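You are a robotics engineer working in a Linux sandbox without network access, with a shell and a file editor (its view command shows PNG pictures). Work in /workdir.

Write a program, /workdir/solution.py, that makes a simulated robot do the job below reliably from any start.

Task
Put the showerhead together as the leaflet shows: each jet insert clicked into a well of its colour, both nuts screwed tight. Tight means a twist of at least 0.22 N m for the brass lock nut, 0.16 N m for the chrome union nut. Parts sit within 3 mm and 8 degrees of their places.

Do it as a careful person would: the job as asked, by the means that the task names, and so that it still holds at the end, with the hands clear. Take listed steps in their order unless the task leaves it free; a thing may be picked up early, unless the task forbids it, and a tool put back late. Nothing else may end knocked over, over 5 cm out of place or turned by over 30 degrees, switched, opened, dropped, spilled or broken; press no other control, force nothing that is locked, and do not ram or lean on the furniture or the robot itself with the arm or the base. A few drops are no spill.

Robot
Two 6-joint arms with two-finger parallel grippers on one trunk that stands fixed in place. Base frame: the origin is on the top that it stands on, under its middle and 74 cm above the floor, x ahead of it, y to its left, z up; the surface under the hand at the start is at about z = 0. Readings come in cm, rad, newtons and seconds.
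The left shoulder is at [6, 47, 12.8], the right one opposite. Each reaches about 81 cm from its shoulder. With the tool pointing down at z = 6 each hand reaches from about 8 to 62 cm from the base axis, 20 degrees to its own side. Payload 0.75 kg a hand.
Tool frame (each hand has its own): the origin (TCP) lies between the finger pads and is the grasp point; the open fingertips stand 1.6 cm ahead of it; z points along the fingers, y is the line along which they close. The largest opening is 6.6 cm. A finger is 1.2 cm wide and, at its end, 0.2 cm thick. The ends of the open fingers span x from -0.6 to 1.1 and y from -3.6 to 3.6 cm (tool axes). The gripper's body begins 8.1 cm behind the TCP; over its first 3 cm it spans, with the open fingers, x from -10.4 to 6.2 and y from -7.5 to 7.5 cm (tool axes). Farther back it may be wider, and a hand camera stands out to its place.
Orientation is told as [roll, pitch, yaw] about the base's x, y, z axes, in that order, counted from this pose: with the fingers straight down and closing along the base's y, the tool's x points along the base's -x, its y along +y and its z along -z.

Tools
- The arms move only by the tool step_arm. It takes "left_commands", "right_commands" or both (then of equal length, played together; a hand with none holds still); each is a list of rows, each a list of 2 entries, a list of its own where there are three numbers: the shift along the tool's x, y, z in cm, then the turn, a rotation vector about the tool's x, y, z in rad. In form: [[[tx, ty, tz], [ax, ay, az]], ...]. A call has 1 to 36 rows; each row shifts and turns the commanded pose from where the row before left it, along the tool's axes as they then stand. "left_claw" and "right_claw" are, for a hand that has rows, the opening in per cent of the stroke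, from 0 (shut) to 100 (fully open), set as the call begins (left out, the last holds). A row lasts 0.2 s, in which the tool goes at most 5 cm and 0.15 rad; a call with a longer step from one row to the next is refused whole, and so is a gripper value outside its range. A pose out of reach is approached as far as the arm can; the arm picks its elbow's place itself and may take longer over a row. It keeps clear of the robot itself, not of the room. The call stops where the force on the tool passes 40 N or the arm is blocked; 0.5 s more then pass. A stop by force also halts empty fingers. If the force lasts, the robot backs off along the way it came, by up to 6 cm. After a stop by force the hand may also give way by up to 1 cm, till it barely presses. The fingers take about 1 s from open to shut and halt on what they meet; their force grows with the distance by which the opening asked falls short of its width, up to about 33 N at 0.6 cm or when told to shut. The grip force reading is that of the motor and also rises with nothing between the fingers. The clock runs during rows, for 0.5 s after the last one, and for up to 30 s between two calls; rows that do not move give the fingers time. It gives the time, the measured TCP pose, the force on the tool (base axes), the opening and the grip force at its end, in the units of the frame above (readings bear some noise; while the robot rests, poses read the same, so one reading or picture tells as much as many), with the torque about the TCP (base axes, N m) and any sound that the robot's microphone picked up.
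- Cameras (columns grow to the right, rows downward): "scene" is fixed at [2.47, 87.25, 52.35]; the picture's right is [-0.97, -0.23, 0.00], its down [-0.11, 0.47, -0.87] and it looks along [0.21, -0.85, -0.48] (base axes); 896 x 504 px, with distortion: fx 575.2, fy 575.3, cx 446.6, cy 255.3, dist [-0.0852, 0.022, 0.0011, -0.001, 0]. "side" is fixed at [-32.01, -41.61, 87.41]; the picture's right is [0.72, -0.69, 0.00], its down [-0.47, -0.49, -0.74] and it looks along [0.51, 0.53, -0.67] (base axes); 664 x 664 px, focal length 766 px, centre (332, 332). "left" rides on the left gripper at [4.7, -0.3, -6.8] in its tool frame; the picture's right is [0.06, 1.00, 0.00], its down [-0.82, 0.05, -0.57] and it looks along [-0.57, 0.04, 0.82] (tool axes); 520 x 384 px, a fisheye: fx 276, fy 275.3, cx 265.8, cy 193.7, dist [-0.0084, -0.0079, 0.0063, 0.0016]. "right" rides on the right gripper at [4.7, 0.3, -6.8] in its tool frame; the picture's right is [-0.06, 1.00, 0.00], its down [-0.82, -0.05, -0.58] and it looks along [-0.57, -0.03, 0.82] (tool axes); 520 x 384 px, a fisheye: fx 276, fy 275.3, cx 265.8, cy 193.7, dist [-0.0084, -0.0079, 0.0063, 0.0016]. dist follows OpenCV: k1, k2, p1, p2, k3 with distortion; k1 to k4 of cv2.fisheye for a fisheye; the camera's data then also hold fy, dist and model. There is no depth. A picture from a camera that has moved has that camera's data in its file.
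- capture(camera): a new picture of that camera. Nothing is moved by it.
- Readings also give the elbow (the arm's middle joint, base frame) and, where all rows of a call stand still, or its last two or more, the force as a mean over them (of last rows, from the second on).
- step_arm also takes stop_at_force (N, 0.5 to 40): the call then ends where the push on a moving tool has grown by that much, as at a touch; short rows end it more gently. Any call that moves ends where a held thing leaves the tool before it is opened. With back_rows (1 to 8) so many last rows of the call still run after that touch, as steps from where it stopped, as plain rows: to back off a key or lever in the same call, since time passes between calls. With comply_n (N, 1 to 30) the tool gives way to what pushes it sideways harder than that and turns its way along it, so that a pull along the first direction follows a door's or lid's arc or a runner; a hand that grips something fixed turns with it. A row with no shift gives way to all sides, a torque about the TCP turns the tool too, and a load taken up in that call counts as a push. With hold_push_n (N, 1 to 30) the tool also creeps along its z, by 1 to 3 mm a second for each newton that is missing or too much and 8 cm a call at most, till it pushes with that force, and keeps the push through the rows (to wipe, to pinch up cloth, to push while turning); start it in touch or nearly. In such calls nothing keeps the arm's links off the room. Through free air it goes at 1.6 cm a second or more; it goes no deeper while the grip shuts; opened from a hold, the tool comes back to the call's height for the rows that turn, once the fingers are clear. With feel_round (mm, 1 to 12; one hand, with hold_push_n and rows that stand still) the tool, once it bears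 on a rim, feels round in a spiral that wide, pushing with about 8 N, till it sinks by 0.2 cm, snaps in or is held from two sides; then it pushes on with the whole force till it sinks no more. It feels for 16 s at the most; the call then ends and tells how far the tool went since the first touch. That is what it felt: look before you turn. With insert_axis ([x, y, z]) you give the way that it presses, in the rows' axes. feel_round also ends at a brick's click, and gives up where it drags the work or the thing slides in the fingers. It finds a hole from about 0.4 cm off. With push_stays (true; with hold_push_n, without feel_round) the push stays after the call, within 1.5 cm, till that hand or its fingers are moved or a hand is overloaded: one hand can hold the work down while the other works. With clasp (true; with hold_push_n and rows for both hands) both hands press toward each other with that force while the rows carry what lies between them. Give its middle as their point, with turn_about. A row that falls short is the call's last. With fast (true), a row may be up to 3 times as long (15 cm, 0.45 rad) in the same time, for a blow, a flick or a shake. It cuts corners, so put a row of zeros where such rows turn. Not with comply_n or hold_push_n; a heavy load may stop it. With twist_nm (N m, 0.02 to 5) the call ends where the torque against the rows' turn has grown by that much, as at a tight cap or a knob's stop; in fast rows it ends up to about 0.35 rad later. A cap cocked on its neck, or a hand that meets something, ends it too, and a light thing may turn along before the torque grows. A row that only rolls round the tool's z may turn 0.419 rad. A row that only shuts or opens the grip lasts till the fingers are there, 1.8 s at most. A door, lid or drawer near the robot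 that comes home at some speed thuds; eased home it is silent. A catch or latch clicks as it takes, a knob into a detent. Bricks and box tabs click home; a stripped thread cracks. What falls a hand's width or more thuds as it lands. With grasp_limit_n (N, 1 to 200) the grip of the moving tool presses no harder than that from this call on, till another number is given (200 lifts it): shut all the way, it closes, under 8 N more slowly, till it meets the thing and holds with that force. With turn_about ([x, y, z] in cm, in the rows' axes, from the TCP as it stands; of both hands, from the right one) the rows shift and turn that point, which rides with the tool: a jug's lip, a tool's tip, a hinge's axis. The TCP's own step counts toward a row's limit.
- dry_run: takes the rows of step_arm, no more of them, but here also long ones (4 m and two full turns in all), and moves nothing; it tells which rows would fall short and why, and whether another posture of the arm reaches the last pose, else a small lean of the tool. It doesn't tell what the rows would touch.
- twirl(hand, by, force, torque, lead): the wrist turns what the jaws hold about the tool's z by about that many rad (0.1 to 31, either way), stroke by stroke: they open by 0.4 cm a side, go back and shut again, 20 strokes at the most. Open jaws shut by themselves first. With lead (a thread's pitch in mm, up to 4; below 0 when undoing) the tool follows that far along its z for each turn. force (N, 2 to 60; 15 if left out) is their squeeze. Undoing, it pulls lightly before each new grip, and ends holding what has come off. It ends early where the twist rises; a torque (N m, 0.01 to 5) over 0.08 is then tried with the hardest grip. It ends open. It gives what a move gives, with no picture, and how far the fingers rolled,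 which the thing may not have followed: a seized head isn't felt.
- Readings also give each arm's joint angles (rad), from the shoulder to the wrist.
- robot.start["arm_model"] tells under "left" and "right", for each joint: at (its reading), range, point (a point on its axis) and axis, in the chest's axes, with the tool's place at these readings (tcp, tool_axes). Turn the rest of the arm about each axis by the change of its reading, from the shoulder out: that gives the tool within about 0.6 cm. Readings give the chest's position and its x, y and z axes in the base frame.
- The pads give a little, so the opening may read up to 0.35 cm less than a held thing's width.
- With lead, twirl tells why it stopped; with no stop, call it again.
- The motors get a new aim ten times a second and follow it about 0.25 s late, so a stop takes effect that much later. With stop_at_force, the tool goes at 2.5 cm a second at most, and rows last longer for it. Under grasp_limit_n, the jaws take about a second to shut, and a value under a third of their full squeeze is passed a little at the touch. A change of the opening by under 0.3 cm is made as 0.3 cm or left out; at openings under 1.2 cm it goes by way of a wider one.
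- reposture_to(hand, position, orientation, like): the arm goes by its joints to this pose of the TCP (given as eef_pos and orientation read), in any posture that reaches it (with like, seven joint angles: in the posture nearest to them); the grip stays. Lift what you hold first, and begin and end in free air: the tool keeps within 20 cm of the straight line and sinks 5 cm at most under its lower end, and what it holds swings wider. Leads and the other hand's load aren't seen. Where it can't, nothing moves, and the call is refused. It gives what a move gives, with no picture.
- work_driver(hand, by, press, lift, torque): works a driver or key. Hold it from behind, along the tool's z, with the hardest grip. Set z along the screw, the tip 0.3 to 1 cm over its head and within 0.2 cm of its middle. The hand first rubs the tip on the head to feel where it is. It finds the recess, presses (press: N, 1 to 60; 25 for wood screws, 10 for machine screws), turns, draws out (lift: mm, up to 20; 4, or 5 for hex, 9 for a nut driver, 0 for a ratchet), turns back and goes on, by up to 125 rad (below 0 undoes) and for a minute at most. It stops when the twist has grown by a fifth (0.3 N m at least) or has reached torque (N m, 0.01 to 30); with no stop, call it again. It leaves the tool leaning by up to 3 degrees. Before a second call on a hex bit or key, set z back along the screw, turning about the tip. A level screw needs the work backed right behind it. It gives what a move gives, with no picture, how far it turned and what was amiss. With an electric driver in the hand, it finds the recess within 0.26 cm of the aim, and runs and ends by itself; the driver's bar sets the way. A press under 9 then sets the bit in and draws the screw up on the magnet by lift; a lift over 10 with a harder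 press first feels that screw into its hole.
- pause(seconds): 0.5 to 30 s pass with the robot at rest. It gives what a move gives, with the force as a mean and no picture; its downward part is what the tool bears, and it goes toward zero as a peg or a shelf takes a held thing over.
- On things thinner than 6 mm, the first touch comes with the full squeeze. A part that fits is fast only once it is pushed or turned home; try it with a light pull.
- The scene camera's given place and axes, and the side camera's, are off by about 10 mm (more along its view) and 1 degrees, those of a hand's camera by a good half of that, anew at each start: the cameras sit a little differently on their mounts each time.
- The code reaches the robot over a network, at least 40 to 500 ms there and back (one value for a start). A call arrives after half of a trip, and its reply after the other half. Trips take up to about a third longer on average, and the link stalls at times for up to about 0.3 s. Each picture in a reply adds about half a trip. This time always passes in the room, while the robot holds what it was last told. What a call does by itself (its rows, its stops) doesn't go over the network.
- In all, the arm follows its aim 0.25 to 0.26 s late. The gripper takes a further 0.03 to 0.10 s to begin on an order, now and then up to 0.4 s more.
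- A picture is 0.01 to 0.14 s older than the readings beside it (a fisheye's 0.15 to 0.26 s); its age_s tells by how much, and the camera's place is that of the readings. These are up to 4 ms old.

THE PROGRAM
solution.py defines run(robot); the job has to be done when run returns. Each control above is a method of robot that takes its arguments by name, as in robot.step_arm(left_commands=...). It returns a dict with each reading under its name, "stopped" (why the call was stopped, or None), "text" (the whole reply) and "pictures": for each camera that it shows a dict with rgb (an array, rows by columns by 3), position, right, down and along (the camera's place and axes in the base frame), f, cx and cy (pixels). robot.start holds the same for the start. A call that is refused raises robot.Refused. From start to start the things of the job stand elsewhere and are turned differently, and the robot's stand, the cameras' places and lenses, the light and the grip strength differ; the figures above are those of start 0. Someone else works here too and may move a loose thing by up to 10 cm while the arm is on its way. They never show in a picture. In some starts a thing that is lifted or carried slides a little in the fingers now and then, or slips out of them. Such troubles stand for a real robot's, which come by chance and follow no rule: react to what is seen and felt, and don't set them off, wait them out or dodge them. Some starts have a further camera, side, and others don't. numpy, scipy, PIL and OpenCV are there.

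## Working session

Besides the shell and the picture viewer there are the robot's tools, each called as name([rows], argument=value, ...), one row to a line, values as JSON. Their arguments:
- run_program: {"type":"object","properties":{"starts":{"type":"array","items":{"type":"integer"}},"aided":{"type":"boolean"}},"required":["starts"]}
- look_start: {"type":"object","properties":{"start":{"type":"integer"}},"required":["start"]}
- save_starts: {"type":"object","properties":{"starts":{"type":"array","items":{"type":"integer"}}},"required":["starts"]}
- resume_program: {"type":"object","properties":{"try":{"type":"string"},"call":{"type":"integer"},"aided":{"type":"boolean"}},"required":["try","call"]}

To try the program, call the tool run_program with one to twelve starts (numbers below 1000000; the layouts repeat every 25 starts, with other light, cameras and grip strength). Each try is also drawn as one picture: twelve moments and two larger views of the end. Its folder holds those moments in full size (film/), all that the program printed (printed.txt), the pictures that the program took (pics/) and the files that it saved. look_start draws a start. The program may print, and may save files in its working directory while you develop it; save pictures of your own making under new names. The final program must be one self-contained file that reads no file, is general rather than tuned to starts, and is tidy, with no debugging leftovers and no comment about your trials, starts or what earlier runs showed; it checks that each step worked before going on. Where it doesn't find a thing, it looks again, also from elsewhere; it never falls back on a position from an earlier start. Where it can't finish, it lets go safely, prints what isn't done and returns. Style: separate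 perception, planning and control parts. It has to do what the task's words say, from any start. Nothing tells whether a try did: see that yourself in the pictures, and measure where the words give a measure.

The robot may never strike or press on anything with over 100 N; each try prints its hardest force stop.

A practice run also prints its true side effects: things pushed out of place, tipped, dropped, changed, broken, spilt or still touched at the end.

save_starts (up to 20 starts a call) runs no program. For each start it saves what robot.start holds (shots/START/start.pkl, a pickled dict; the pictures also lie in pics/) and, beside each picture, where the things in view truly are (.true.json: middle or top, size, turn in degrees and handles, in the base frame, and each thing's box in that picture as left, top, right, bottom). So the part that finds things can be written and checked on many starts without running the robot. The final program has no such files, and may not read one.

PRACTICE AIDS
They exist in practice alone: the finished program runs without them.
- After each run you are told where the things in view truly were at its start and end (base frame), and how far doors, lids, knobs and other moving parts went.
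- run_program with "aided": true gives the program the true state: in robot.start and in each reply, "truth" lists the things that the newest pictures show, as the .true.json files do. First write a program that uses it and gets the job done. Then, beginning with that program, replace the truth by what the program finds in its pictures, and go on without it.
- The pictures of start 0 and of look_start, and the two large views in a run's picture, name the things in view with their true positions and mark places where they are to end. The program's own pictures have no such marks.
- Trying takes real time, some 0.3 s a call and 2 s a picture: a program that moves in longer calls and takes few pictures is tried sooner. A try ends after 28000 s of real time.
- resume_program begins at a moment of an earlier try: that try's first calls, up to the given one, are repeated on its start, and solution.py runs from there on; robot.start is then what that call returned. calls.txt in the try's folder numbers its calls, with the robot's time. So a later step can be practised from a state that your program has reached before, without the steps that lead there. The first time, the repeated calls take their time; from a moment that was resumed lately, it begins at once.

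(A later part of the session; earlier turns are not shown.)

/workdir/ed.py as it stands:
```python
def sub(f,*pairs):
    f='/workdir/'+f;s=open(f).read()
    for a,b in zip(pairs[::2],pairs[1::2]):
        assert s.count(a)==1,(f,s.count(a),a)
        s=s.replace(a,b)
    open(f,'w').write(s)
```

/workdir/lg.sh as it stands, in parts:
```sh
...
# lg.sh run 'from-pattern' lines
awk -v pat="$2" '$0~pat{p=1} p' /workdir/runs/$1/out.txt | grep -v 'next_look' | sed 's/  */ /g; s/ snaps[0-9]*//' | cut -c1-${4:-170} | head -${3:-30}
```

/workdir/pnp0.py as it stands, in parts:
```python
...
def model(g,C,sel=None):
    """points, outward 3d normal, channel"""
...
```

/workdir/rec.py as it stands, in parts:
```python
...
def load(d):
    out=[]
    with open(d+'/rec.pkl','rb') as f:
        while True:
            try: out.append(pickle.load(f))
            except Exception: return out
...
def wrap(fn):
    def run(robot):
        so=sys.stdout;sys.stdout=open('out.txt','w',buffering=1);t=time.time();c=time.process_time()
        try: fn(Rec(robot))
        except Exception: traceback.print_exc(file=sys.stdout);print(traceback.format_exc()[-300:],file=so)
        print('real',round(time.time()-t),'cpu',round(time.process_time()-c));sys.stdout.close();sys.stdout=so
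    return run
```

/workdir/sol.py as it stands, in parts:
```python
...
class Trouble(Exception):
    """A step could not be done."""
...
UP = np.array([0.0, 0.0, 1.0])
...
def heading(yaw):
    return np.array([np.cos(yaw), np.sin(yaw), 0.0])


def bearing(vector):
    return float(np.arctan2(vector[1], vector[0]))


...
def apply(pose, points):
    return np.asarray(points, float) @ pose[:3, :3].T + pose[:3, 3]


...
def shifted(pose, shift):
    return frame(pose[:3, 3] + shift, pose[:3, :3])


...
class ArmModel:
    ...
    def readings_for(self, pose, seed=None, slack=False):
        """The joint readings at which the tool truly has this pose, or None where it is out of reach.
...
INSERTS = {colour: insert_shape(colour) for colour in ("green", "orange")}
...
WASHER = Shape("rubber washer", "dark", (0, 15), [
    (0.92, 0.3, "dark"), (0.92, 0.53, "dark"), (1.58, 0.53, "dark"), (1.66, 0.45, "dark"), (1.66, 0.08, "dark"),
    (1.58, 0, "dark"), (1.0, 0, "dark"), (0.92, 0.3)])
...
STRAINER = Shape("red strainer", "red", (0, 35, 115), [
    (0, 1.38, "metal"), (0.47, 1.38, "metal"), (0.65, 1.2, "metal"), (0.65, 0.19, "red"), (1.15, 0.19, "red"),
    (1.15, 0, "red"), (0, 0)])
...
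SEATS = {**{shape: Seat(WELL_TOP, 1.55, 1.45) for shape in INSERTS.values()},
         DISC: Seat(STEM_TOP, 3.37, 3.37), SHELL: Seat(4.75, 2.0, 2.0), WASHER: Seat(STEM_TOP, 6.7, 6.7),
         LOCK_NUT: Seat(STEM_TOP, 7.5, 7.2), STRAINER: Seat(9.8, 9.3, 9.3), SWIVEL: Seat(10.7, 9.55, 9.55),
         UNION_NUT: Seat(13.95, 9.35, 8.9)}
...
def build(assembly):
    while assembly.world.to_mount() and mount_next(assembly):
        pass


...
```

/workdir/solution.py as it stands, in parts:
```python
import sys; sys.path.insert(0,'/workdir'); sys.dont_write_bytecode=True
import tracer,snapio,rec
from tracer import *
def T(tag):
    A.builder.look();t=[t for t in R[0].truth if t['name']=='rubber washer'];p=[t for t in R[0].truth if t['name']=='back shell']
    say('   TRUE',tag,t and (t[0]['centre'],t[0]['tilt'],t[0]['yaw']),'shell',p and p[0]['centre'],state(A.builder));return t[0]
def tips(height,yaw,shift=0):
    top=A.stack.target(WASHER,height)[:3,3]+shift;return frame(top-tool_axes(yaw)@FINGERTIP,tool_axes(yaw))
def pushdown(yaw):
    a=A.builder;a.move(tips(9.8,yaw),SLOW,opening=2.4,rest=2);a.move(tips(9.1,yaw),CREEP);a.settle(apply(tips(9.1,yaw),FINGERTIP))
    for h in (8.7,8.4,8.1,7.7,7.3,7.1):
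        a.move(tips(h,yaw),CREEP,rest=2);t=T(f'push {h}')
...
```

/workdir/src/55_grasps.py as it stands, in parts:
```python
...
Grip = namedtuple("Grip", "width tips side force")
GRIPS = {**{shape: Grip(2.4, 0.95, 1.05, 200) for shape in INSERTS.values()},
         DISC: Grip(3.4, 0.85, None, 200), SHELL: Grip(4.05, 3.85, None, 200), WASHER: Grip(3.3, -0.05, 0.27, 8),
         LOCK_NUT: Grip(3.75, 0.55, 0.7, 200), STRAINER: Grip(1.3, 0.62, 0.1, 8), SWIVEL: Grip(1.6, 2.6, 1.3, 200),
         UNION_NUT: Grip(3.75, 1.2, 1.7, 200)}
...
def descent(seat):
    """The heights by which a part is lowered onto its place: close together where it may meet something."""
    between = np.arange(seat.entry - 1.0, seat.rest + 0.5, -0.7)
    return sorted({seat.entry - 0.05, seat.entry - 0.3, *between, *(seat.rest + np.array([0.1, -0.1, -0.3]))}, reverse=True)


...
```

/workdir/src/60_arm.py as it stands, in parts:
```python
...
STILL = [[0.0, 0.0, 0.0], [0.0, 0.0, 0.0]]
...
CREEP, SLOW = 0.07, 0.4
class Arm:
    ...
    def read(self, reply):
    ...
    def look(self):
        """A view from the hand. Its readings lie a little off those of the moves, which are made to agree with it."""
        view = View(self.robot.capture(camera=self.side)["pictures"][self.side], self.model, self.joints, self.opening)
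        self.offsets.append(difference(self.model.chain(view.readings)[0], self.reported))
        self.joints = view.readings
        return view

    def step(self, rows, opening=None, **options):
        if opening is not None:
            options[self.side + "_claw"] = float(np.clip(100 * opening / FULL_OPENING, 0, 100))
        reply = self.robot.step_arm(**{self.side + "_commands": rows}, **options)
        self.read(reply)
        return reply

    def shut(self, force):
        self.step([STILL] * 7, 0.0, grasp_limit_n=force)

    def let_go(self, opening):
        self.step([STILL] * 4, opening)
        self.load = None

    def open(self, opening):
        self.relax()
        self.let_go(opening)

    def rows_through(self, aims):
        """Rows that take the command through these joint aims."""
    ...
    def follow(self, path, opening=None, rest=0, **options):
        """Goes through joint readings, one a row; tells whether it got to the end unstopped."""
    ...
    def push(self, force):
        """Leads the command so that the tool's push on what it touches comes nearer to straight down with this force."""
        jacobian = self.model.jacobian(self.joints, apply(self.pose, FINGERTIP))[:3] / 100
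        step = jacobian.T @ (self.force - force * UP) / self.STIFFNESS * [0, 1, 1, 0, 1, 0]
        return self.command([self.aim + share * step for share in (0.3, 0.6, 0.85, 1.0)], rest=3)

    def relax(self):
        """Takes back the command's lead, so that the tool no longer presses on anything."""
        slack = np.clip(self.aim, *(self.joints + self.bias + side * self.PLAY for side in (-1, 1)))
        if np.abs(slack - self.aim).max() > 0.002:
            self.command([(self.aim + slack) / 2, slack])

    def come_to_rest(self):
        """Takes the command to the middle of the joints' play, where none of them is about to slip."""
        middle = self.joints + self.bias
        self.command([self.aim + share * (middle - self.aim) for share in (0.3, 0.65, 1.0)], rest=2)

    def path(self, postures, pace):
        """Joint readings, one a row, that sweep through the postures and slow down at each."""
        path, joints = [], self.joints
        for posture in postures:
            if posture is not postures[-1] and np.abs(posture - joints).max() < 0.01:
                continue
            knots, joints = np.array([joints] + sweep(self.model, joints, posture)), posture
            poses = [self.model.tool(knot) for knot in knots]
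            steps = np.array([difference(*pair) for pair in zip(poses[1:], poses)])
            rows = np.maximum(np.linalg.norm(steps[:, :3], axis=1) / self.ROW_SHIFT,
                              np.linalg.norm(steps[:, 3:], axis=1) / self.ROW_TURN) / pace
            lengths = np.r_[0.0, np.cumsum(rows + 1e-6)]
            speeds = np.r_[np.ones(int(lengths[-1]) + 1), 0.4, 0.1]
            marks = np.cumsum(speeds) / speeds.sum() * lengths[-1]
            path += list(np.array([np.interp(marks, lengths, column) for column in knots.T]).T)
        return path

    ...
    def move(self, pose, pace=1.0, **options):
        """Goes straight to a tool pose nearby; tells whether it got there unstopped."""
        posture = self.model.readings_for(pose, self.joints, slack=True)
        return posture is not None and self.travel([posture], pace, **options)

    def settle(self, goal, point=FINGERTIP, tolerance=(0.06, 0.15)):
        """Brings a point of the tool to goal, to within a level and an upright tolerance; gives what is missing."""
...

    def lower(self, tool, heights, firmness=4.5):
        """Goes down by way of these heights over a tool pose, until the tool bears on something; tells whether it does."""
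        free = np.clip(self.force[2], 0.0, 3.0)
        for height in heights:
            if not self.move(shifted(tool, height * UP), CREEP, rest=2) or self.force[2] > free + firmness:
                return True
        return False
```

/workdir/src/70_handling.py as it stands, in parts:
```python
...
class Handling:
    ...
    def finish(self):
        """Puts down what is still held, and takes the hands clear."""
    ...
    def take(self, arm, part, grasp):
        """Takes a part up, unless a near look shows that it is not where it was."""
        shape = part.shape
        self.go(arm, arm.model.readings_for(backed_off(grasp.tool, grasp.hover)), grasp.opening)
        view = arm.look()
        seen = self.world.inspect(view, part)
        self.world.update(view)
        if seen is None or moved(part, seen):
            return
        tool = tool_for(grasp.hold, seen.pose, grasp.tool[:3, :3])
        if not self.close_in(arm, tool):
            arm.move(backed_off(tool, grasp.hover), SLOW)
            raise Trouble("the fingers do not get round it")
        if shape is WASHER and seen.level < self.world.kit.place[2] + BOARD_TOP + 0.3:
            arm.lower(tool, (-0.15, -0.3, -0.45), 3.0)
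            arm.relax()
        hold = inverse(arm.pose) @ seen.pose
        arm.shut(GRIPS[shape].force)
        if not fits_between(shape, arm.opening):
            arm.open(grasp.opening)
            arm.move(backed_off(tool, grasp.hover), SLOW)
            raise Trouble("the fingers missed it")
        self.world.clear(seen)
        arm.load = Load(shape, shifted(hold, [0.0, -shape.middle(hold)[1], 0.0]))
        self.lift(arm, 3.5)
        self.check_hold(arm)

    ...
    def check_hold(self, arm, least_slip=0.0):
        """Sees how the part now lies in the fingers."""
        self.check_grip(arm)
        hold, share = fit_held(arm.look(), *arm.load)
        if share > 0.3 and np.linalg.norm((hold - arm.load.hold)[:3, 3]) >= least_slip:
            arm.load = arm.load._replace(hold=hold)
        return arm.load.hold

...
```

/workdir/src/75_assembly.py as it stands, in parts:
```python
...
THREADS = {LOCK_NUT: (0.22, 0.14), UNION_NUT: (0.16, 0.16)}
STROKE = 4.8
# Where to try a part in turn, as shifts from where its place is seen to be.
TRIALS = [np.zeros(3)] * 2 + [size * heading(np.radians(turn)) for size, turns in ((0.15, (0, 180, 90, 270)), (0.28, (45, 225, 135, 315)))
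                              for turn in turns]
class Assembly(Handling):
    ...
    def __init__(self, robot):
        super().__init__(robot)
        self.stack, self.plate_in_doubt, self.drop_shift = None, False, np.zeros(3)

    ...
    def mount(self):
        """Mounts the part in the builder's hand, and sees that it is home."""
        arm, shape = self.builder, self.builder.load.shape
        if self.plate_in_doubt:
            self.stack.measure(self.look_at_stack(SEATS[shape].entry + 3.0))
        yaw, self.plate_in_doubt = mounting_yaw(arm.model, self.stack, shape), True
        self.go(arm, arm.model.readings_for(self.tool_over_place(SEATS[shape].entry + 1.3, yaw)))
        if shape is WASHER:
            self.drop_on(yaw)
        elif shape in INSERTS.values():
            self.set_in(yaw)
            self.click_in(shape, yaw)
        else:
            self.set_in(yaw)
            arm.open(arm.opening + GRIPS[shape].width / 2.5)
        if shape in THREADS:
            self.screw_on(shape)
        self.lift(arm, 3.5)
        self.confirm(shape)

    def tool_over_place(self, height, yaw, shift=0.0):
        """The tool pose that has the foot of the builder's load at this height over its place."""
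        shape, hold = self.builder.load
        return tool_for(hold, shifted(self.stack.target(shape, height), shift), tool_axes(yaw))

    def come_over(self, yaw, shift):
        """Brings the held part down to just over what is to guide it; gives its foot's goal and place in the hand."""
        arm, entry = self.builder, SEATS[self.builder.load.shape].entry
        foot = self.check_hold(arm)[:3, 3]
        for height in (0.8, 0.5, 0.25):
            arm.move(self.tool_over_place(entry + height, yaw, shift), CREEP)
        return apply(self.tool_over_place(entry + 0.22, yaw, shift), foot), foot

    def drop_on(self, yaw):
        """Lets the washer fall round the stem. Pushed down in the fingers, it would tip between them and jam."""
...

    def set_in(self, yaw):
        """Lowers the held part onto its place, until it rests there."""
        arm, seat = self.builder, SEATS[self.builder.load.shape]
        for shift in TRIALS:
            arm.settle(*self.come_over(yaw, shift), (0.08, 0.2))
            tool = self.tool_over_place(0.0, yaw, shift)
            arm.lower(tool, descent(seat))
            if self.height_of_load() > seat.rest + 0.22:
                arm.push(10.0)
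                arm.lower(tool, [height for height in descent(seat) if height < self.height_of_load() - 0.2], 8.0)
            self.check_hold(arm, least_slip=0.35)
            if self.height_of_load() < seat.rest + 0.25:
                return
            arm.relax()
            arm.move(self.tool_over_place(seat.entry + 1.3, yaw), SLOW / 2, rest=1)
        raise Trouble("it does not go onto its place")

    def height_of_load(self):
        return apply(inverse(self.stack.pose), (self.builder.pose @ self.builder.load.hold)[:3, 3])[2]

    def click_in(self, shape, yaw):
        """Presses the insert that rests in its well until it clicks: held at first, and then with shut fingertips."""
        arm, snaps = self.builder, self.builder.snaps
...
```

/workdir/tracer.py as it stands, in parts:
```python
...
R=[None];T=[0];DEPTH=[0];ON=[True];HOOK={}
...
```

```bash
cd /workdir && cat runs/022_start1/out.txt | sed 's/  */ /g; s/ snaps[0-9]*//; s/^\[[^]]*\]//; s/TRUE//' | grep -v 'fit_held\|settle\|inspect\|take\|measure\|lifted' | cut -c1-130 | head -70
```

```text
 shut -> foot[33.74 10.24 9.69] F[-0.21 0.33 0.43] o3.17
 ===== 200 0.4 0 0
  over ([34.0, 10.1, 9.0], 2, -107.0) shell [34.0, 10.1, 4.4] foot[33.85 10.16 8.71] F[-0.1 1.4 0.5] o3.17
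  down 7.7 ([34.0, 10.1, 8.1], 2, -108.0) shell [34.0, 10.1, 4.4] foot[33.85 10.17 7.82] F[ 0.7 -0.5 1.1] o3.17
  down 6.75 ([34.0, 10.2, 7.3], 2, -107.0) shell [34.0, 10.1, 4.4] foot[33.83 10.21 6.96] F[-0.1 0.1 0.8] o3.17
  let go ([34.0, 10.2, 7.0], 0, -107.0) shell [34.0, 10.1, 4.4] tip[33.69 10.41 7.05] F[ 0.04 -0.29 0.97] o4.58
 shut -> tip[33.86 10.14 6.93] F[ 0.55 -0.73 -0.07] o3.15
 ===== 200 0.4 0.15 0
  over ([34.1, 10.0, 8.7], 1, -106.0) shell [34.0, 10.1, 4.4] foot[33.94 10.03 8.39] F[ 0.8 -1.7 -0.2] o3.15
  down 7.7 ([34.2, 10.0, 8.3], 1, -106.0) shell [34.0, 10.1, 4.4] foot[34.01 10.11 8. ] F[-0.3 0.3 0.6] o3.15
  down 6.75 ([34.2, 10.0, 7.2], 1, -106.0) shell [34.1, 10.0, 4.4] foot[33.99 10.04 6.9 ] F[1.1 0.6 0.6] o3.15
  let go ([34.1, 10.0, 7.0], 0, -105.0) shell [34.1, 10.0, 4.4] tip[33.99 10. 6.96] F[-0.66 0.79 0.52] o4.64
 shut -> tip[33.86 10.19 6.94] F[-0.84 1.1 2.17] o3.15
 ===== 200 0.4 -0.15 0
  over ([34.0, 10.2, 8.8], 1, -105.0) shell [34.1, 10.0, 4.4] foot[33.88 10.23 8.51] F[-0.5 -0.4 1. ] o3.15
  down 7.7 ([34.0, 10.1, 7.9], 0, -105.0) shell [34.0, 10.1, 4.4] foot[33.86 10.23 7.59] F[-0.9 1.5 1.1] o3.15
  down 6.75 ([34.0, 10.2, 7.0], 0, -105.0) shell [34.0, 10.1, 4.4] foot[33.85 10.23 6.71] F[ 0.4 -0.3 1.1] o3.15
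  let go ([34.0, 10.2, 7.0], 0, -105.0) shell [34.0, 10.1, 4.4] tip[33.71 10.43 6.95] F[-0.94 1.33 0.18] o4.64
 shut -> tip[33.93 10.1 6.8 ] F[ 0.41 -0.23 1.79] o3.15
 ===== 200 0.4 0.1 0.15
  over ([34.2, 10.1, 8.7], 1, -103.0) shell [34.0, 10.1, 4.4] foot[34.09 10.18 8.4 ] F[ 1.7 -2.3 -0.6] o3.15
  down 7.7 ([34.1, 10.1, 8.1], 1, -103.0) shell [34.0, 10.1, 4.4] foot[33.93 10.23 7.79] F[0.1 0.1 0.3] o3.15
  down 6.75 ([34.2, 10.2, 7.0], 1, -103.0) shell [34.0, 10.1, 4.4] foot[33.98 10.26 6.76] F[-1.4 0.3 1. ] o3.15
  let go ([34.1, 10.2, 7.0], 0, -103.0) shell [34.0, 10.1, 4.4] tip[34.06 10.19 6.85] F[-1.23 1.23 0.2 ] o4.64
 shut -> tip[34.06 10.23 6.76] F[-0.7 0.72 2.93] o3.12
 ===== 200 0 0.12 0
  over ([34.2, 10.2, 8.9], 1, -102.0) shell [34.1, 10.1, 4.4] foot[34.02 10.33 8.68] F[ 0.9 -0.8 -1.6] o3.12
  down 7.7 ([34.3, 9.9, 8.5], 0, -102.0) shell [34.1, 10.1, 4.4] foot[34.13 9.96 8.29] F[0.7 0.9 4.6] o3.12
  down 6.75 ([34.4, 9.8, 8.3], 14, -101.0) shell [34.1, 10.1, 4.3] foot[34.29 9.89 8.02] F[-0.2 0.3 11.2] o3.1
  let go ([34.4, 9.9, 8.0], 41, -106.0) shell [34.1, 10.1, 4.4] tip[34.31 9.87 8.07] F[ 0.45 -0.5 0.2 ] o4.62
 sight -> <fit [34.03 10.11 6.34] t3.1 share0.30> err[-0.37 0.23 -1.4 ] T41
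Traceback (most recent call last):
 File "/workdir/rec.py", line 46, in run
 try: fn(Rec(robot))
 ~~^^^^^^^^^^^^
 File "solution.py", line 45, in main
 try: A.confirm(WASHER)
 ~~~~~~~~~^^^^^^^^
 File "/workdir/sol.py", line 2101, in confirm
 self.drop_shift = 0.5 * self.drop_shift - 0.07 * heading(bearing(fit.pose[:3, 2])) * (shape is WASHER)
 ^^^^^^^^^^^^^^^
AttributeError: 'Assembly' object has no attribute 'drop_shift'
real 506 cpu 5
```

```bash
cd /workdir && python3 - <<'E'
from ed import sub
import re
s=open('src/75_assembly.py').read()
a=s.index('    def come_over(');b=s.index('    def height_of_load')
s=s[:a]+'''    def set_in(self, yaw):
        """Lowers the held part onto its place, until it rests there. Rubber only slides on while it is twisted."""
        arm, shape = self.builder, self.builder.load.shape
        seat, sway = SEATS[shape], 0.0 if shape in INSERTS.values() else SWAY
        for shift in TRIALS:
            foot = self.check_hold(arm)[:3, 3]
            tool = self.tool_over_place(0.0, yaw, shift)
            for height in (0.8, 0.5, 0.25):
                arm.move(shifted(tool, (seat.entry + height) * UP), CREEP)
            arm.settle(apply(tool, foot) + (seat.entry + 0.25) * UP, foot, (0.08, 0.2))
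            arm.lower(tool, descent(seat), sway=sway * (shape is WASHER))
            if self.height_of_load() > seat.rest + 0.22 and shape is not WASHER:
                arm.push(10.0)
                arm.lower(tool, [height for height in descent(seat) if height < self.height_of_load() - 0.2], 8.0, sway)
            self.check_hold(arm, least_slip=0.35)
            if self.height_of_load() < seat.rest + 0.25:
                return
            arm.relax()
            arm.move(self.tool_over_place(seat.entry + 1.3, yaw), SLOW / 2, rest=1)
        raise Trouble("it does not go onto its place")

'''+s[b:]
open('src/75_assembly.py','w').write(s)
sub('src/75_assembly.py',
'''        if shape is WASHER:
            self.drop_on(yaw)
        elif shape in INSERTS.values():
            self.set_in(yaw)
            self.click_in(shape, yaw)
        else:
            self.set_in(yaw)
''','''        self.set_in(yaw)
        if shape in INSERTS.values():
            self.click_in(shape, yaw)
        else:
''',
'''self.stack, self.plate_in_doubt, self.drop_shift = None, False, np.zeros(3)''','''self.stack, self.plate_in_doubt = None, False''',
'''            self.drop_shift = 0.5 * self.drop_shift - 0.07 * heading(bearing(fit.pose[:3, 2])) * (shape is WASHER)
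''','',
'''STROKE = 4.8
''','''# How far the wrist turns a nut in one stroke, and how far it twists a part to and fro that sticks; in rad.
STROKE, SWAY = 4.8, 0.4
''')
s=open('src/60_arm.py').read()
a=s.index('    def come_to_rest(');b=s.index('    def path(')
s=s[:a]+s[b:]
a=s.index('    def lower(')
s=s[:a]+'''    def twist_to(self, pose, sway):
        """Goes to a tool pose nearby while the wrist turns to and fro once; tells whether it got there unstopped."""
        posture = self.model.readings_for(pose, self.joints, slack=True)
        turns = np.interp(np.arange(1, 17), [0, 4, 12, 16], [0.0, sway, -sway, 0.0])
        return posture is not None and self.follow(np.linspace(self.joints, posture, 17)[1:] + np.outer(turns, np.eye(6)[5]), rest=2)

    def lower(self, tool, heights, firmness=4.5, sway=0.0):
        """Goes down by way of these heights over a tool pose, until the tool bears on something; tells whether it does."""
        free = np.clip(self.force[2], 0.0, 3.0)
        for pose in (shifted(tool, height * UP) for height in heights):
            if not (self.twist_to(pose, sway) if sway else self.move(pose, CREEP, rest=2)) or self.force[2] > free + firmness:
                return True
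        return False
'''
open('src/60_arm.py','w').write(s)
sub('src/60_arm.py','''    def let_go(self, opening):
        self.step([STILL] * 4, opening)
        self.load = None

    def open(self, opening):
        self.relax()
        self.let_go(opening)
''','''    def open(self, opening):
        self.relax()
        self.step([STILL] * 4, opening)
        self.load = None
''')
sub('src/55_grasps.py','WASHER: Grip(3.3, -0.05, 0.27, 8)','WASHER: Grip(3.3, -0.05, 0.27, 200)')
sub('src/70_handling.py','(-0.15, -0.3, -0.45), 3.0','(-0.1, -0.2, -0.3, -0.4), 3.0')
open('x_cont.py','w').write('''import sys; sys.path.insert(0,'/workdir'); sys.dont_write_bytecode=True
import tracer,snapio,rec,sol
from tracer import *
def main(robot):
    R[0]=robot;A=snapio.load(robot,'018_start1_369');a=A.builder
    A.plate_in_doubt=False
    for x in A.arms: x.offsets=[];x.step([STILL]*2);x.look()
    a.shut(200);GRIPS[STRAINER]=GRIPS[STRAINER]._replace(force=200)
    build(A);A.finish()
run=rec.wrap(main)
''')
E
python3 build.py; cp x_cont.py solution.py
```

```text
2116 lines
```

resume_program(try="018_start1", call=369, aided=true)

```text
start 1: the program ran to its end; ended at 882 s after 15 calls; force stops 0; side effects: sh washer is still touched; picture: runs/023_start1/film.png
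truly, at the start (base frame, cm): spreader disc middle [38.6, 39.5, 1.8], turned -59.0 degrees; back shell middle [39.2, -11.5, 3.3], turned -90.0 degrees; rubber washer middle [41.5, 22.5, 2.1], turned -90.0 degrees; red strainer middle [7.7, 23.9, 0.7], turned -35.0 degrees; brass swivel middle [28.8, 46.7, 1.1], turned 8.0 degrees; orange jet insert middle [14.1, 2.9, 1.0], turned 118.0 degrees; green jet insert middle [28.0, -2.5, 1.9], turned -90.0 degrees; orange jet insert middle [18.4, -1.9, 1.4], turned -167.0 degrees; green jet insert middle [21.6, -19.2, 1.9], turned -70.0 degrees; orange jet insert middle [20.8, 14.4, 1.9], turned -24.0 degrees; green jet insert middle [20.7, 9.6, 1.9], turned 164.0 degrees; brass lock nut middle [26.3, 35.9, 2.2], turned 174.0 degrees; chrome union nut middle [23.4, 23.5, 2.5], turned -178.0 degrees; orange t-shirt middle [35.6, 61.8, 3.2], its own corners (two of the hem, then the upper outer ends) [[36.0, 53.9, 0.1], [35.2, 61.1, 0.1], [45.4, 66.7, 0.1], [27.9, 56.3, 0.1]], the middle of its top edge [37.9, 70.2, 0.5], 20% lying open; face plate middle [33.1, 10.0, 4.6], turned -90.0 degrees; blue work board middle [33.0, 10.0, 1.1], turned -90.0 degrees
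truly, at the end (base frame, cm): back shell middle [34.1, 10.2, 4.4], turned -55.0 degrees; rubber washer middle [34.0, 10.1, 7.0], turned -108.0 degrees; red strainer middle [7.7, 23.9, 0.7], turned -35.0 degrees; brass swivel middle [28.8, 46.7, 1.1], turned 8.0 degrees; brass lock nut middle [26.3, 35.9, 2.2], turned 174.0 degrees; chrome union nut middle [23.4, 23.5, 2.5], turned -178.0 degrees; face plate middle [33.0, 10.1, 4.6], turned -89.0 degrees; blue work board middle [33.0, 10.0, 1.1], turned -90.0 degrees; showerhead leaflet middle [60.8, 4.0, 13.3], turned -92.0 degrees; blue cartridge middle [26.0, 16.5, -17.7], turned -90.0 degrees; red scrap tray middle [20.0, 6.5, -19.8], turned -90.0 degrees; brown cartridge middle [14.0, 16.5, -17.7], turned -90.0 degrees; basin tap middle [19.4, 31.5, -15.2], turned -90.0 degrees; green work board middle [20.0, 31.5, -21.5], turned -90.0 degrees
/workdir/sol.py", line 1972, in set_in
    arm.lower(tool, descent(seat), sway=sway * (shape is WASHER))
    ~~~~~~~~~^^^^^^^^^^^^^^^^^^^^^^^^^^^^^^^^^^^^^^^^^^^^^^^^^^^^
  File "/workdir/tracer.py", line 36, in g
    t=after(r,*a,**k)
TypeError: <lambda>() got an unexpected keyword argument 'sway'
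```

```bash
cd /workdir && cat runs/023_start1/out.txt | sed 's/  */ /g; s/ snaps[0-9]*//' | grep -v 'settle\|measure\|turn_nut' | cut -c1-160 | head -90
```

```text
[5 t848] shut -> foot[33.73 10.27 9.69] F[-0.34 0.64 0.46] o3.17
[5 t848] mount rubber washer P[33.86 10.17 6.73]
[7 t848] fit_held -> [0.09 0.01 1.73] sl-2.9 => [0.1 0.01 1.73] sl-2.7 share0.68 err[-0.15 0.06 -0.06] T2
Traceback (most recent call last):
 File "/workdir/rec.py", line 46, in run
 try: fn(Rec(robot))
 ~~^^^^^^^^^^^^
 File "solution.py", line 9, in main
 build(A);A.finish()
 ~~~~~^^^
 File "/workdir/sol.py", line 2103, in build
 while assembly.world.to_mount() and mount_next(assembly):
 ~~~~~~~~~~^^^^^^^^^^
 File "/workdir/sol.py", line 2095, in mount_next
 assembly.mount()
 ~~~~~~~~~~~~~~^^
 File "/workdir/tracer.py", line 30, in g
 try: r=f(*a,**k)
 ~^^^^^^^^
 File "/workdir/sol.py", line 1947, in mount
 self.set_in(yaw)
 ~~~~~~~~~~~^^^^^
 File "/workdir/sol.py", line 1972, in set_in
 arm.lower(tool, descent(seat), sway=sway * (shape is WASHER))
 ~~~~~~~~~^^^^^^^^^^^^^^^^^^^^^^^^^^^^^^^^^^^^^^^^^^^^^^^^^^^^
 File "/workdir/tracer.py", line 36, in g
 t=after(r,*a,**k)
TypeError: <lambda>() got an unexpected keyword argument 'sway'
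real 70 cpu 0
```

```bash
cd /workdir && cat tracer.py && cat x_cont.py && cat devsol.py && wc -l src/*
```

```text
"""dev: traces the program's steps into out.txt (also in replays)."""
import sys;sys.path.append('/workdir')
import sol,rec,numpy as np,time,cv2
from sol import *
np.set_printoptions(precision=2,suppress=True,linewidth=200)
R=[None];T=[0];DEPTH=[0];ON=[True];HOOK={}
def now():
    r=R[0];T[0]=getattr(r,'last',r.start).get('time_s',T[0]);return f"[{r.n} t{T[0]:.0f}]"
def say(*a): print(now(),' '*DEPTH[0],*a)
def truth(shape,mid):
    T=[t for t in (R[0].truth or []) if t['name']==shape.name]
    if not T: return ''
    t=min(T,key=lambda t:np.linalg.norm(np.array(t['centre'])-mid));return f"err{mid-np.array(t['centre'])} T{t['tilt']}"
def show(x):
    if isinstance(x,Part): m=x.shape.middle(x.pose);return f"<{x.shape.name} {m} t{tilt_of(x.pose):.0f} h{np.degrees(bearing(x.pose[:3,2])):.0f} s{x.score:.2f} d{x.distance:.0f} {truth(x.shape,m)}>"
    if isinstance(x,Grasp): return f"<grasp c{x.cost:.1f} {'L' if x.model.shoulder[1]>0 else 'R'} slant{np.degrees(slant_of(x.hold)):.0f} tilt{angle_between(x.tool[:3,2],-UP):.0f} yaw{np.degrees(bearing(-x.tool[:3,0])):.0f}>"
    if isinstance(x,Shape): return x.name
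    if isinstance(x,Arm): return x.side
    if isinstance(x,Fit): return f"<fit {x.pose[:3,3]} t{tilt_of(x.pose):.1f} share{x.share:.2f}>"
    if isinstance(x,(list,tuple)): return '('+', '.join(map(show,x[:7]))+')'
    if isinstance(x,np.ndarray) and x.shape==(4,4): return f"P{x[:3,3]}"
    if isinstance(x,View): return 'view'
    if isinstance(x,float): return f'{x:.2f}'
    return str(x)
def patch(cls,name,before=None,after=None):
    raw=cls.__dict__[name] if isinstance(cls,type) else getattr(cls,name);static=isinstance(raw,staticmethod);f=raw.__func__ if static else raw
    def g(*a,**k):
        if before: say(name,before(*a,**k))
        DEPTH[0]+=bool(before)
        try: r=f(*a,**k)
        except Trouble as e:
            if before or after: say(name,'TROUBLE',e)
            raise
        finally: DEPTH[0]-=bool(before)
        if after:
            t=after(r,*a,**k)
            if t is not None: say(name,'->',t)
        if name in HOOK: HOOK[name](r,*a,**k)
        return r
    setattr(cls,name,staticmethod(g) if static else g)
def state(a):
    foot=f" foot{(a.pose@a.load.hold)[:3,3]}" if a.load else f" tip{apply(a.pose,FINGERTIP)}"
    return f"{foot} F{a.force} o{a.opening}"+(f" snaps{a.snaps}" if a.snaps else '')
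def odd(r,a,*x,**k):
    t=[l for l in r['text'].split('\n') if not l.startswith(('left_','right_','chest','time_s','left joints','right joints'))]
    return ' | '.join(t)[:200]+state(a) if t else None
patch(Arm,'step',after=odd)
patch(Arm,'lower',after=lambda r,a,*x:f"{r}{state(a)}")
patch(Arm,'push',after=lambda r,a,f:f"{f}{state(a)}")
patch(Arm,'shut',after=lambda r,a,f:state(a))
patch(Arm,'settle',after=lambda r,a,*x:f"{r}" if np.abs(r).max()>.12 else None)
patch(Calibration,'add_kit',after=lambda r,c,v:None if r else 'MISSED')
patch(Calibration,'add_fingers',after=lambda r,c,v:None if r else 'MISSED')
CAL=[None];_s=Calibration.solve
def solve(c): _s(c);CAL[0]=c
Calibration.solve=solve
patch(Handling,'calibrate',after=lambda r,h:f"{h.world.kit.place} rms {np.sqrt((CAL[0].misses.reshape(-1,6)**2).mean(1)).round(1)}")
patch(sol,'next_look',after=lambda r,w,*a:f"{show(r)} missing {len(w.missing())}")
patch(Assembly,'prepare',after=lambda r,h:'\n'+'\n'.join('      '+show(p) for p in h.world.loose if p.score<.7 or tilt_of(p.pose)>3)+f" n={len(h.world.loose)} missing {show(h.world.missing())}")
patch(Handling,'take',before=lambda h,a,p,g:show(p)+show(g))
patch(World,'inspect',after=lambda r,*a:show(r))
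def held(r,v,sh,h):
    m=sh.middle(v.tool@r[0]);return f"{h[:3,3]} sl{np.degrees(slant_of(h)):.1f} => {r[0][:3,3]} sl{np.degrees(slant_of(r[0])):.1f} share{r[1]:.2f} {truth(sh,m)}"
patch(sol,'fit_held',after=held)
patch(Handling,'put_down',before=lambda h,a:state(a))
patch(Handling,'look_closely',before=lambda h,p:show(p))
patch(Assembly,'mount',before=lambda h:show(h.builder.load.shape)+' '+show(h.stack.target(h.builder.load.shape,SEATS[h.builder.load.shape].rest)))
patch(Stack,'measure',after=lambda r,s,v:f"{r} {s.pose[:3,3]} yaw{np.degrees(bearing(s.pose[:3,0])):.1f}")
patch(Stack,'sight',after=lambda r,s,v,sh,h:show(r)+' '+truth(sh,sh.middle(r.pose)))
patch(Assembly,'turn_nut',after=lambda r,h,p,f:f"{r} {np.array(f[-4:])}{state(h.builder)} j6 {h.builder.joints[5]:.2f}")
patch(Assembly,'tighten',after=lambda r,h,g,f:f"free {f:.2f} goal {g:.2f} got {r:.2f}{state(h.builder)} j6 {h.builder.joints[5]:.2f}")
def traced(robot):
    open('sol.py','w').write(open(sol.__file__).read());open('tracer.py','w').write(open(__file__).read());R[0]=robot;sol.run(robot)
run=rec.wrap(traced)
def replay(d,stop=None):
    R[0]=rec.Replay('/workdir/runs/'+d,stop)
    try: sol.run(R[0])
    except rec.End as e: print(e)
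import sys; sys.path.insert(0,'/workdir'); sys.dont_write_bytecode=True
import tracer,snapio,rec,sol
from tracer import *
def main(robot):
    R[0]=robot;A=snapio.load(robot,'018_start1_369');a=A.builder
    A.plate_in_doubt=False
    for x in A.arms: x.offsets=[];x.step([STILL]*2);x.look()
    a.shut(200);GRIPS[STRAINER]=GRIPS[STRAINER]._replace(force=200)
    build(A);A.finish()
run=rec.wrap(main)
import sys; sys.path.insert(0,'/workdir'); sys.dont_write_bytecode=True
from tracer import run
    56 src/00_head.py
   190 src/10_geometry.py
   168 src/20_pictures.py
   223 src/30_kit.py
   119 src/40_shapes.py
   304 src/45_parts.py
    81 src/47_stack.py
   135 src/50_space.py
   217 src/55_grasps.py
   184 src/60_arm.py
   207 src/70_handling.py
   175 src/75_assembly.py
    33 src/80_job.py
  2092 total
```

```bash
cd /workdir && cat src/00_head.py src/60_arm.py
```

```text
"""Puts the showerhead together as its leaflet shows. Lengths are in cm, in the robot's base frame."""

import contextlib
import functools
import itertools
from collections import namedtuple

import cv2
import numpy as np
from scipy.optimize import least_squares
from scipy.spatial.transform import Rotation

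# =============================================================================
# What is known beforehand: the robot's build and the kit's sizes
# =============================================================================

CAMERA_SEAT = {"left": ((4.71, -0.28, -6.82), (-28.07, -26.43, 83.63)),
               "right": ((4.71, 0.28, -6.82), (-26.86, -28.52, 90.20))}
WRIST_TO_TCP = 20.0
WRIST_REACH = 60.0
FULL_OPENING = 6.6
FINGERTIP = np.array([0.33, 0.0, 1.6])
# Cuts through a finger: z, least and most x, and how far its two faces lie outside the opening.
FINGER = np.array([[1.6, -0.16, 0.82, 0.0, 0.2], [-1.0, -1.12, 1.38, 0.25, 1.23], [-2.0, -1.47, 1.65, 0.355, 1.7],
                   [-3.9, -2.6, 2.1, 0.45, 2.6], [-4.9, -3.3, 2.9, 0.5, 2.9], [-6.0, -3.2, 2.8, 0.5, 2.9],
                   [-8.0, -2.7, 2.3, 0.5, 2.9]])
# The hand's rail, its two cameras and its wrist, as spans along the tool's x, y and z.
HAND_BOXES = (((-3.8, 2.2), (-7.6, 7.6), (-11.0, -7.8)), ((3.3, 6.3), (-1.8, 1.8), (-9.3, -6.9)),
              ((-10.4, -4.0), (-2.5, 2.5), (-14.5, -10.0)), ((-3.0, 3.0), (-3.0, 3.0), (-21.0, -11.5)))
# The trunk as pillars (x, y, radius, top), and an arm's base as (radius, top).
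ROBOT_PILLARS = ((0.0, 0.0, 5.0, 5.5), (0.0, 0.0, 4.0, 10.5), (-2.0, 0.0, 3.5, 60.0))
ARM_BASE = ((11.0, 2.5), (7.5, 16.0))

# The kit's frame has its origin on the table under the face plate's stem, x away from the plate's tab.
BOARD_MIDDLE = np.array([-1.2, 0.0])
BOARD_HALF = np.array([13.5, 31.0])
BOARD_TOP = 0.9
BOARD_MARGIN = 0.29
WELL_CIRCLE = 4.3
WELL_RADIUS = 1.54
WELL_TOP = 1.97
WELL_FLOOR = 1.4
STEM_TOP = 8.3
PEG = (7.3, 12.5)
PEG_TOP = 1.8
# The plate's stem, the plate in its holder and the plate's tab, as pillars.
KIT_PILLARS = np.array([(0.0, 0.0, 0.9, STEM_TOP), (0.0, 0.0, 8.4, 2.3), (-8.0, 0.0, 1.6, 2.3)])
# Parts lie within this span of x and y. The leaflet leans back behind it, and other things may lie beside it.
WORK_AREA = np.array([[-36.0, 14.5], [-43.0, 43.0]])
LEAFLET_FOOT = 14.5
LEAFLET_LEAN = 0.5
CLUTTER_HEIGHT = 7.5


class Trouble(Exception):
    """A step could not be done."""
# =============================================================================
# Control: one arm
# =============================================================================

STILL = [[0.0, 0.0, 0.0], [0.0, 0.0, 0.0]]
# Paces, as shares of the full one.
CREEP, SLOW = 0.07, 0.4


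class Arm:
    """Moves a tool to true poses, making up for the joints' friction.

    Friction acts like play: a joint only follows once its command leads by a few mrad. The arm
    keeps track of how much of that play is taken up, and leads the command accordingly.
    """

    PLAY = np.array([0.003, 0.011, 0.0075, 0.003, 0.0033, 0.002])
    STIFFNESS = np.array([100.0, 530.0, 170.0, 40.0, 90.0, 30.0])
    MOST_LEAD = 0.12
    ROW_SHIFT, ROW_TURN, ROWS = 3.6, 0.115, 36

    def __init__(self, robot, side):
        self.robot, self.side = robot, side
        self.model = ArmModel(robot.start, side)
        self.bias, self.load, self.snaps, self.offsets = np.zeros(6), None, 0, []
        self.read(robot.start)
        self.aim = self.joints.copy()

    def read(self, reply):
        self.snaps += "snap" in reply["text"]
        axes = Rotation.from_euler("xyz", reply[self.side + "_orientation"]).as_matrix() @ FINGERS_DOWN
        joints = np.array(reply[self.side + "_joint angles"])[self.model.used]
        self.reported = frame(reply[self.side + "_eef_pos"], axes)
        exact = self.model.joints_at(nudged(self.reported, np.median(self.offsets or [np.zeros(6)], axis=0)), joints)
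        self.joints = joints if exact is None else exact
        self.opening = reply[self.side + "_gripper_width"]
        self.force = np.array(reply.get(self.side + "_mean force", reply[self.side + "_contact_force"]))
        self.twist = -axes[:, 2] @ reply[self.side + "_torque"]

    @property
    def pose(self):
        return self.model.tool(self.joints)

    def look(self):
        """A view from the hand. Its readings lie a little off those of the moves, which are made to agree with it."""
        view = View(self.robot.capture(camera=self.side)["pictures"][self.side], self.model, self.joints, self.opening)
        self.offsets.append(difference(self.model.chain(view.readings)[0], self.reported))
        self.joints = view.readings
        return view

    def step(self, rows, opening=None, **options):
        if opening is not None:
            options[self.side + "_claw"] = float(np.clip(100 * opening / FULL_OPENING, 0, 100))
        reply = self.robot.step_arm(**{self.side + "_commands": rows}, **options)
        self.read(reply)
        return reply

    def shut(self, force):
        self.step([STILL] * 7, 0.0, grasp_limit_n=force)

    def open(self, opening):
        self.relax()
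        self.step([STILL] * 4, opening)
        self.load = None

    def rows_through(self, aims):
        """Rows that take the command through these joint aims."""
        rows, previous = [], self.model.chain(self.aim)[0]
        for aim in aims:
            pose = self.model.chain(aim)[0]
            move = inverse(previous) @ pose
            shift, turn = move[:3, 3], rotation_vector(move[:3, :3])
            parts = int(max(np.linalg.norm(shift) / 4.9, np.linalg.norm(turn) / 0.148)) + 1
            for k in range(parts):
                rows.append([(rotation(-turn * k / parts) @ shift / parts).tolist(), (turn / parts).tolist()])
            previous = pose
        return rows

    def command(self, aims, opening=None, rest=0, **options):
        """Takes the command through joint aims; tells whether the arm went along to the end."""
        rows = self.rows_through(aims) + [STILL] * rest
        for part in np.array_split(np.arange(len(rows)), -(-len(rows) // self.ROWS)):
            reply = self.step([rows[i] for i in part], opening, **options)
            if reply["stopped"] or "out of reach" in reply["text"]:
                self.start_afresh()
                return False
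            opening = None
        self.aim = aims[-1]
        if np.abs(self.aim - self.joints).max() > self.MOST_LEAD:
            self.start_afresh()
            return False
        return True

    def start_afresh(self):
        """After the robot has set the command by itself, takes it to lie where the tool is."""
        self.aim = self.joints.copy()

    def follow(self, path, opening=None, rest=0, **options):
        """Goes through joint readings, one a row; tells whether it got to the end unstopped."""
        direction, previous, turning_point, aims = np.zeros(6), self.joints, self.joints, [self.aim]
        for joints in path:
            moves = np.abs(joints - previous) > 0.0006
            turning_point = np.where(moves & (np.sign(joints - previous) != direction), previous, turning_point)
            direction = np.where(moves, np.sign(joints - previous), direction)
            previous = np.where(moves, joints, previous)
            aims.append(np.where(direction != 0, joints + self.bias + self.PLAY * direction, self.aim))
        aims[0] = (aims[0] + aims[1]) / 2
        if not self.command(aims, opening, rest, **options):
            return False
        if np.linalg.norm(self.force) < 4.5:
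            lead = self.aim - self.joints
            trust = np.clip((self.joints - turning_point) * direction / 0.015, 0.0, 1.0) * np.where(
                np.abs(self.joints - turning_point) < 0.04, 0.5, 1.0)
            self.bias = np.clip(self.bias + trust * (lead - self.PLAY * direction - self.bias),
                                lead - 1.15 * self.PLAY, lead + 1.15 * self.PLAY)
        return True

    def push(self, force):
        """Leads the command so that the tool's push on what it touches comes nearer to straight down with this force."""
        jacobian = self.model.jacobian(self.joints, apply(self.pose, FINGERTIP))[:3] / 100
        step = jacobian.T @ (self.force - force * UP) / self.STIFFNESS * [0, 1, 1, 0, 1, 0]
        return self.command([self.aim + share * step for share in (0.3, 0.6, 0.85, 1.0)], rest=3)

    def relax(self):
        """Takes back the command's lead, so that the tool no longer presses on anything."""
        slack = np.clip(self.aim, *(self.joints + self.bias + side * self.PLAY for side in (-1, 1)))
        if np.abs(slack - self.aim).max() > 0.002:
            self.command([(self.aim + slack) / 2, slack])

    def path(self, postures, pace):
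        """Joint readings, one a row, that sweep through the postures and slow down at each."""
        path, joints = [], self.joints
        for posture in postures:
            if posture is not postures[-1] and np.abs(posture - joints).max() < 0.01:
                continue
            knots, joints = np.array([joints] + sweep(self.model, joints, posture)), posture
            poses = [self.model.tool(knot) for knot in knots]
            steps = np.array([difference(*pair) for pair in zip(poses[1:], poses)])
            rows = np.maximum(np.linalg.norm(steps[:, :3], axis=1) / self.ROW_SHIFT,
                              np.linalg.norm(steps[:, 3:], axis=1) / self.ROW_TURN) / pace
            lengths = np.r_[0.0, np.cumsum(rows + 1e-6)]
            speeds = np.r_[np.ones(int(lengths[-1]) + 1), 0.4, 0.1]
            marks = np.cumsum(speeds) / speeds.sum() * lengths[-1]
            path += list(np.array([np.interp(marks, lengths, column) for column in knots.T]).T)
        return path

    def travel(self, postures, pace=1.0, **options):
        return self.follow(self.path(postures, pace), **options)

    def move(self, pose, pace=1.0, **options):
        """Goes straight to a tool pose nearby; tells whether it got there unstopped."""
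        posture = self.model.readings_for(pose, self.joints, slack=True)
        return posture is not None and self.travel([posture], pace, **options)

    def settle(self, goal, point=FINGERTIP, tolerance=(0.06, 0.15)):
        """Brings a point of the tool to goal, to within a level and an upright tolerance; gives what is missing."""
        for attempt in range(8):
            here = apply(self.pose, point)
            miss = goal - here
            if attempt == 7 or (np.hypot(*miss[:2]) < tolerance[0] and abs(miss[2]) < tolerance[1]):
                return miss
            outward = heading(bearing(here - self.model.shoulder))
            axes = np.array([cross(UP, outward), UP, outward])
            errors, jacobian = axes @ miss, axes @ self.model.jacobian(self.joints, here)[:3]
            wanted = np.abs(errors) > [0.55 * tolerance[0], 0.8 * tolerance[1], 0.55 * tolerance[0]]
            wanted[2] |= wanted[1]
            joints = np.array([0, 1, 4 if abs(errors[2]) < 0.3 else 2])[wanted]
            step = np.zeros(6)
            step[joints] = np.linalg.solve(jacobian[wanted][:, joints], errors[wanted])
            self.follow([self.joints + share * step for share in (0.4, 0.75, 1.0)])

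    def twist_to(self, pose, sway):
        """Goes to a tool pose nearby while the wrist turns to and fro once; tells whether it got there unstopped."""
        posture = self.model.readings_for(pose, self.joints, slack=True)
        turns = np.interp(np.arange(1, 17), [0, 4, 12, 16], [0.0, sway, -sway, 0.0])
        return posture is not None and self.follow(np.linspace(self.joints, posture, 17)[1:] + np.outer(turns, np.eye(6)[5]), rest=2)

    def lower(self, tool, heights, firmness=4.5, sway=0.0):
        """Goes down by way of these heights over a tool pose, until the tool bears on something; tells whether it does."""
        free = np.clip(self.force[2], 0.0, 3.0)
        for pose in (shifted(tool, height * UP) for height in heights):
            if not (self.twist_to(pose, sway) if sway else self.move(pose, CREEP, rest=2)) or self.force[2] > free + firmness:
                return True
        return False
```

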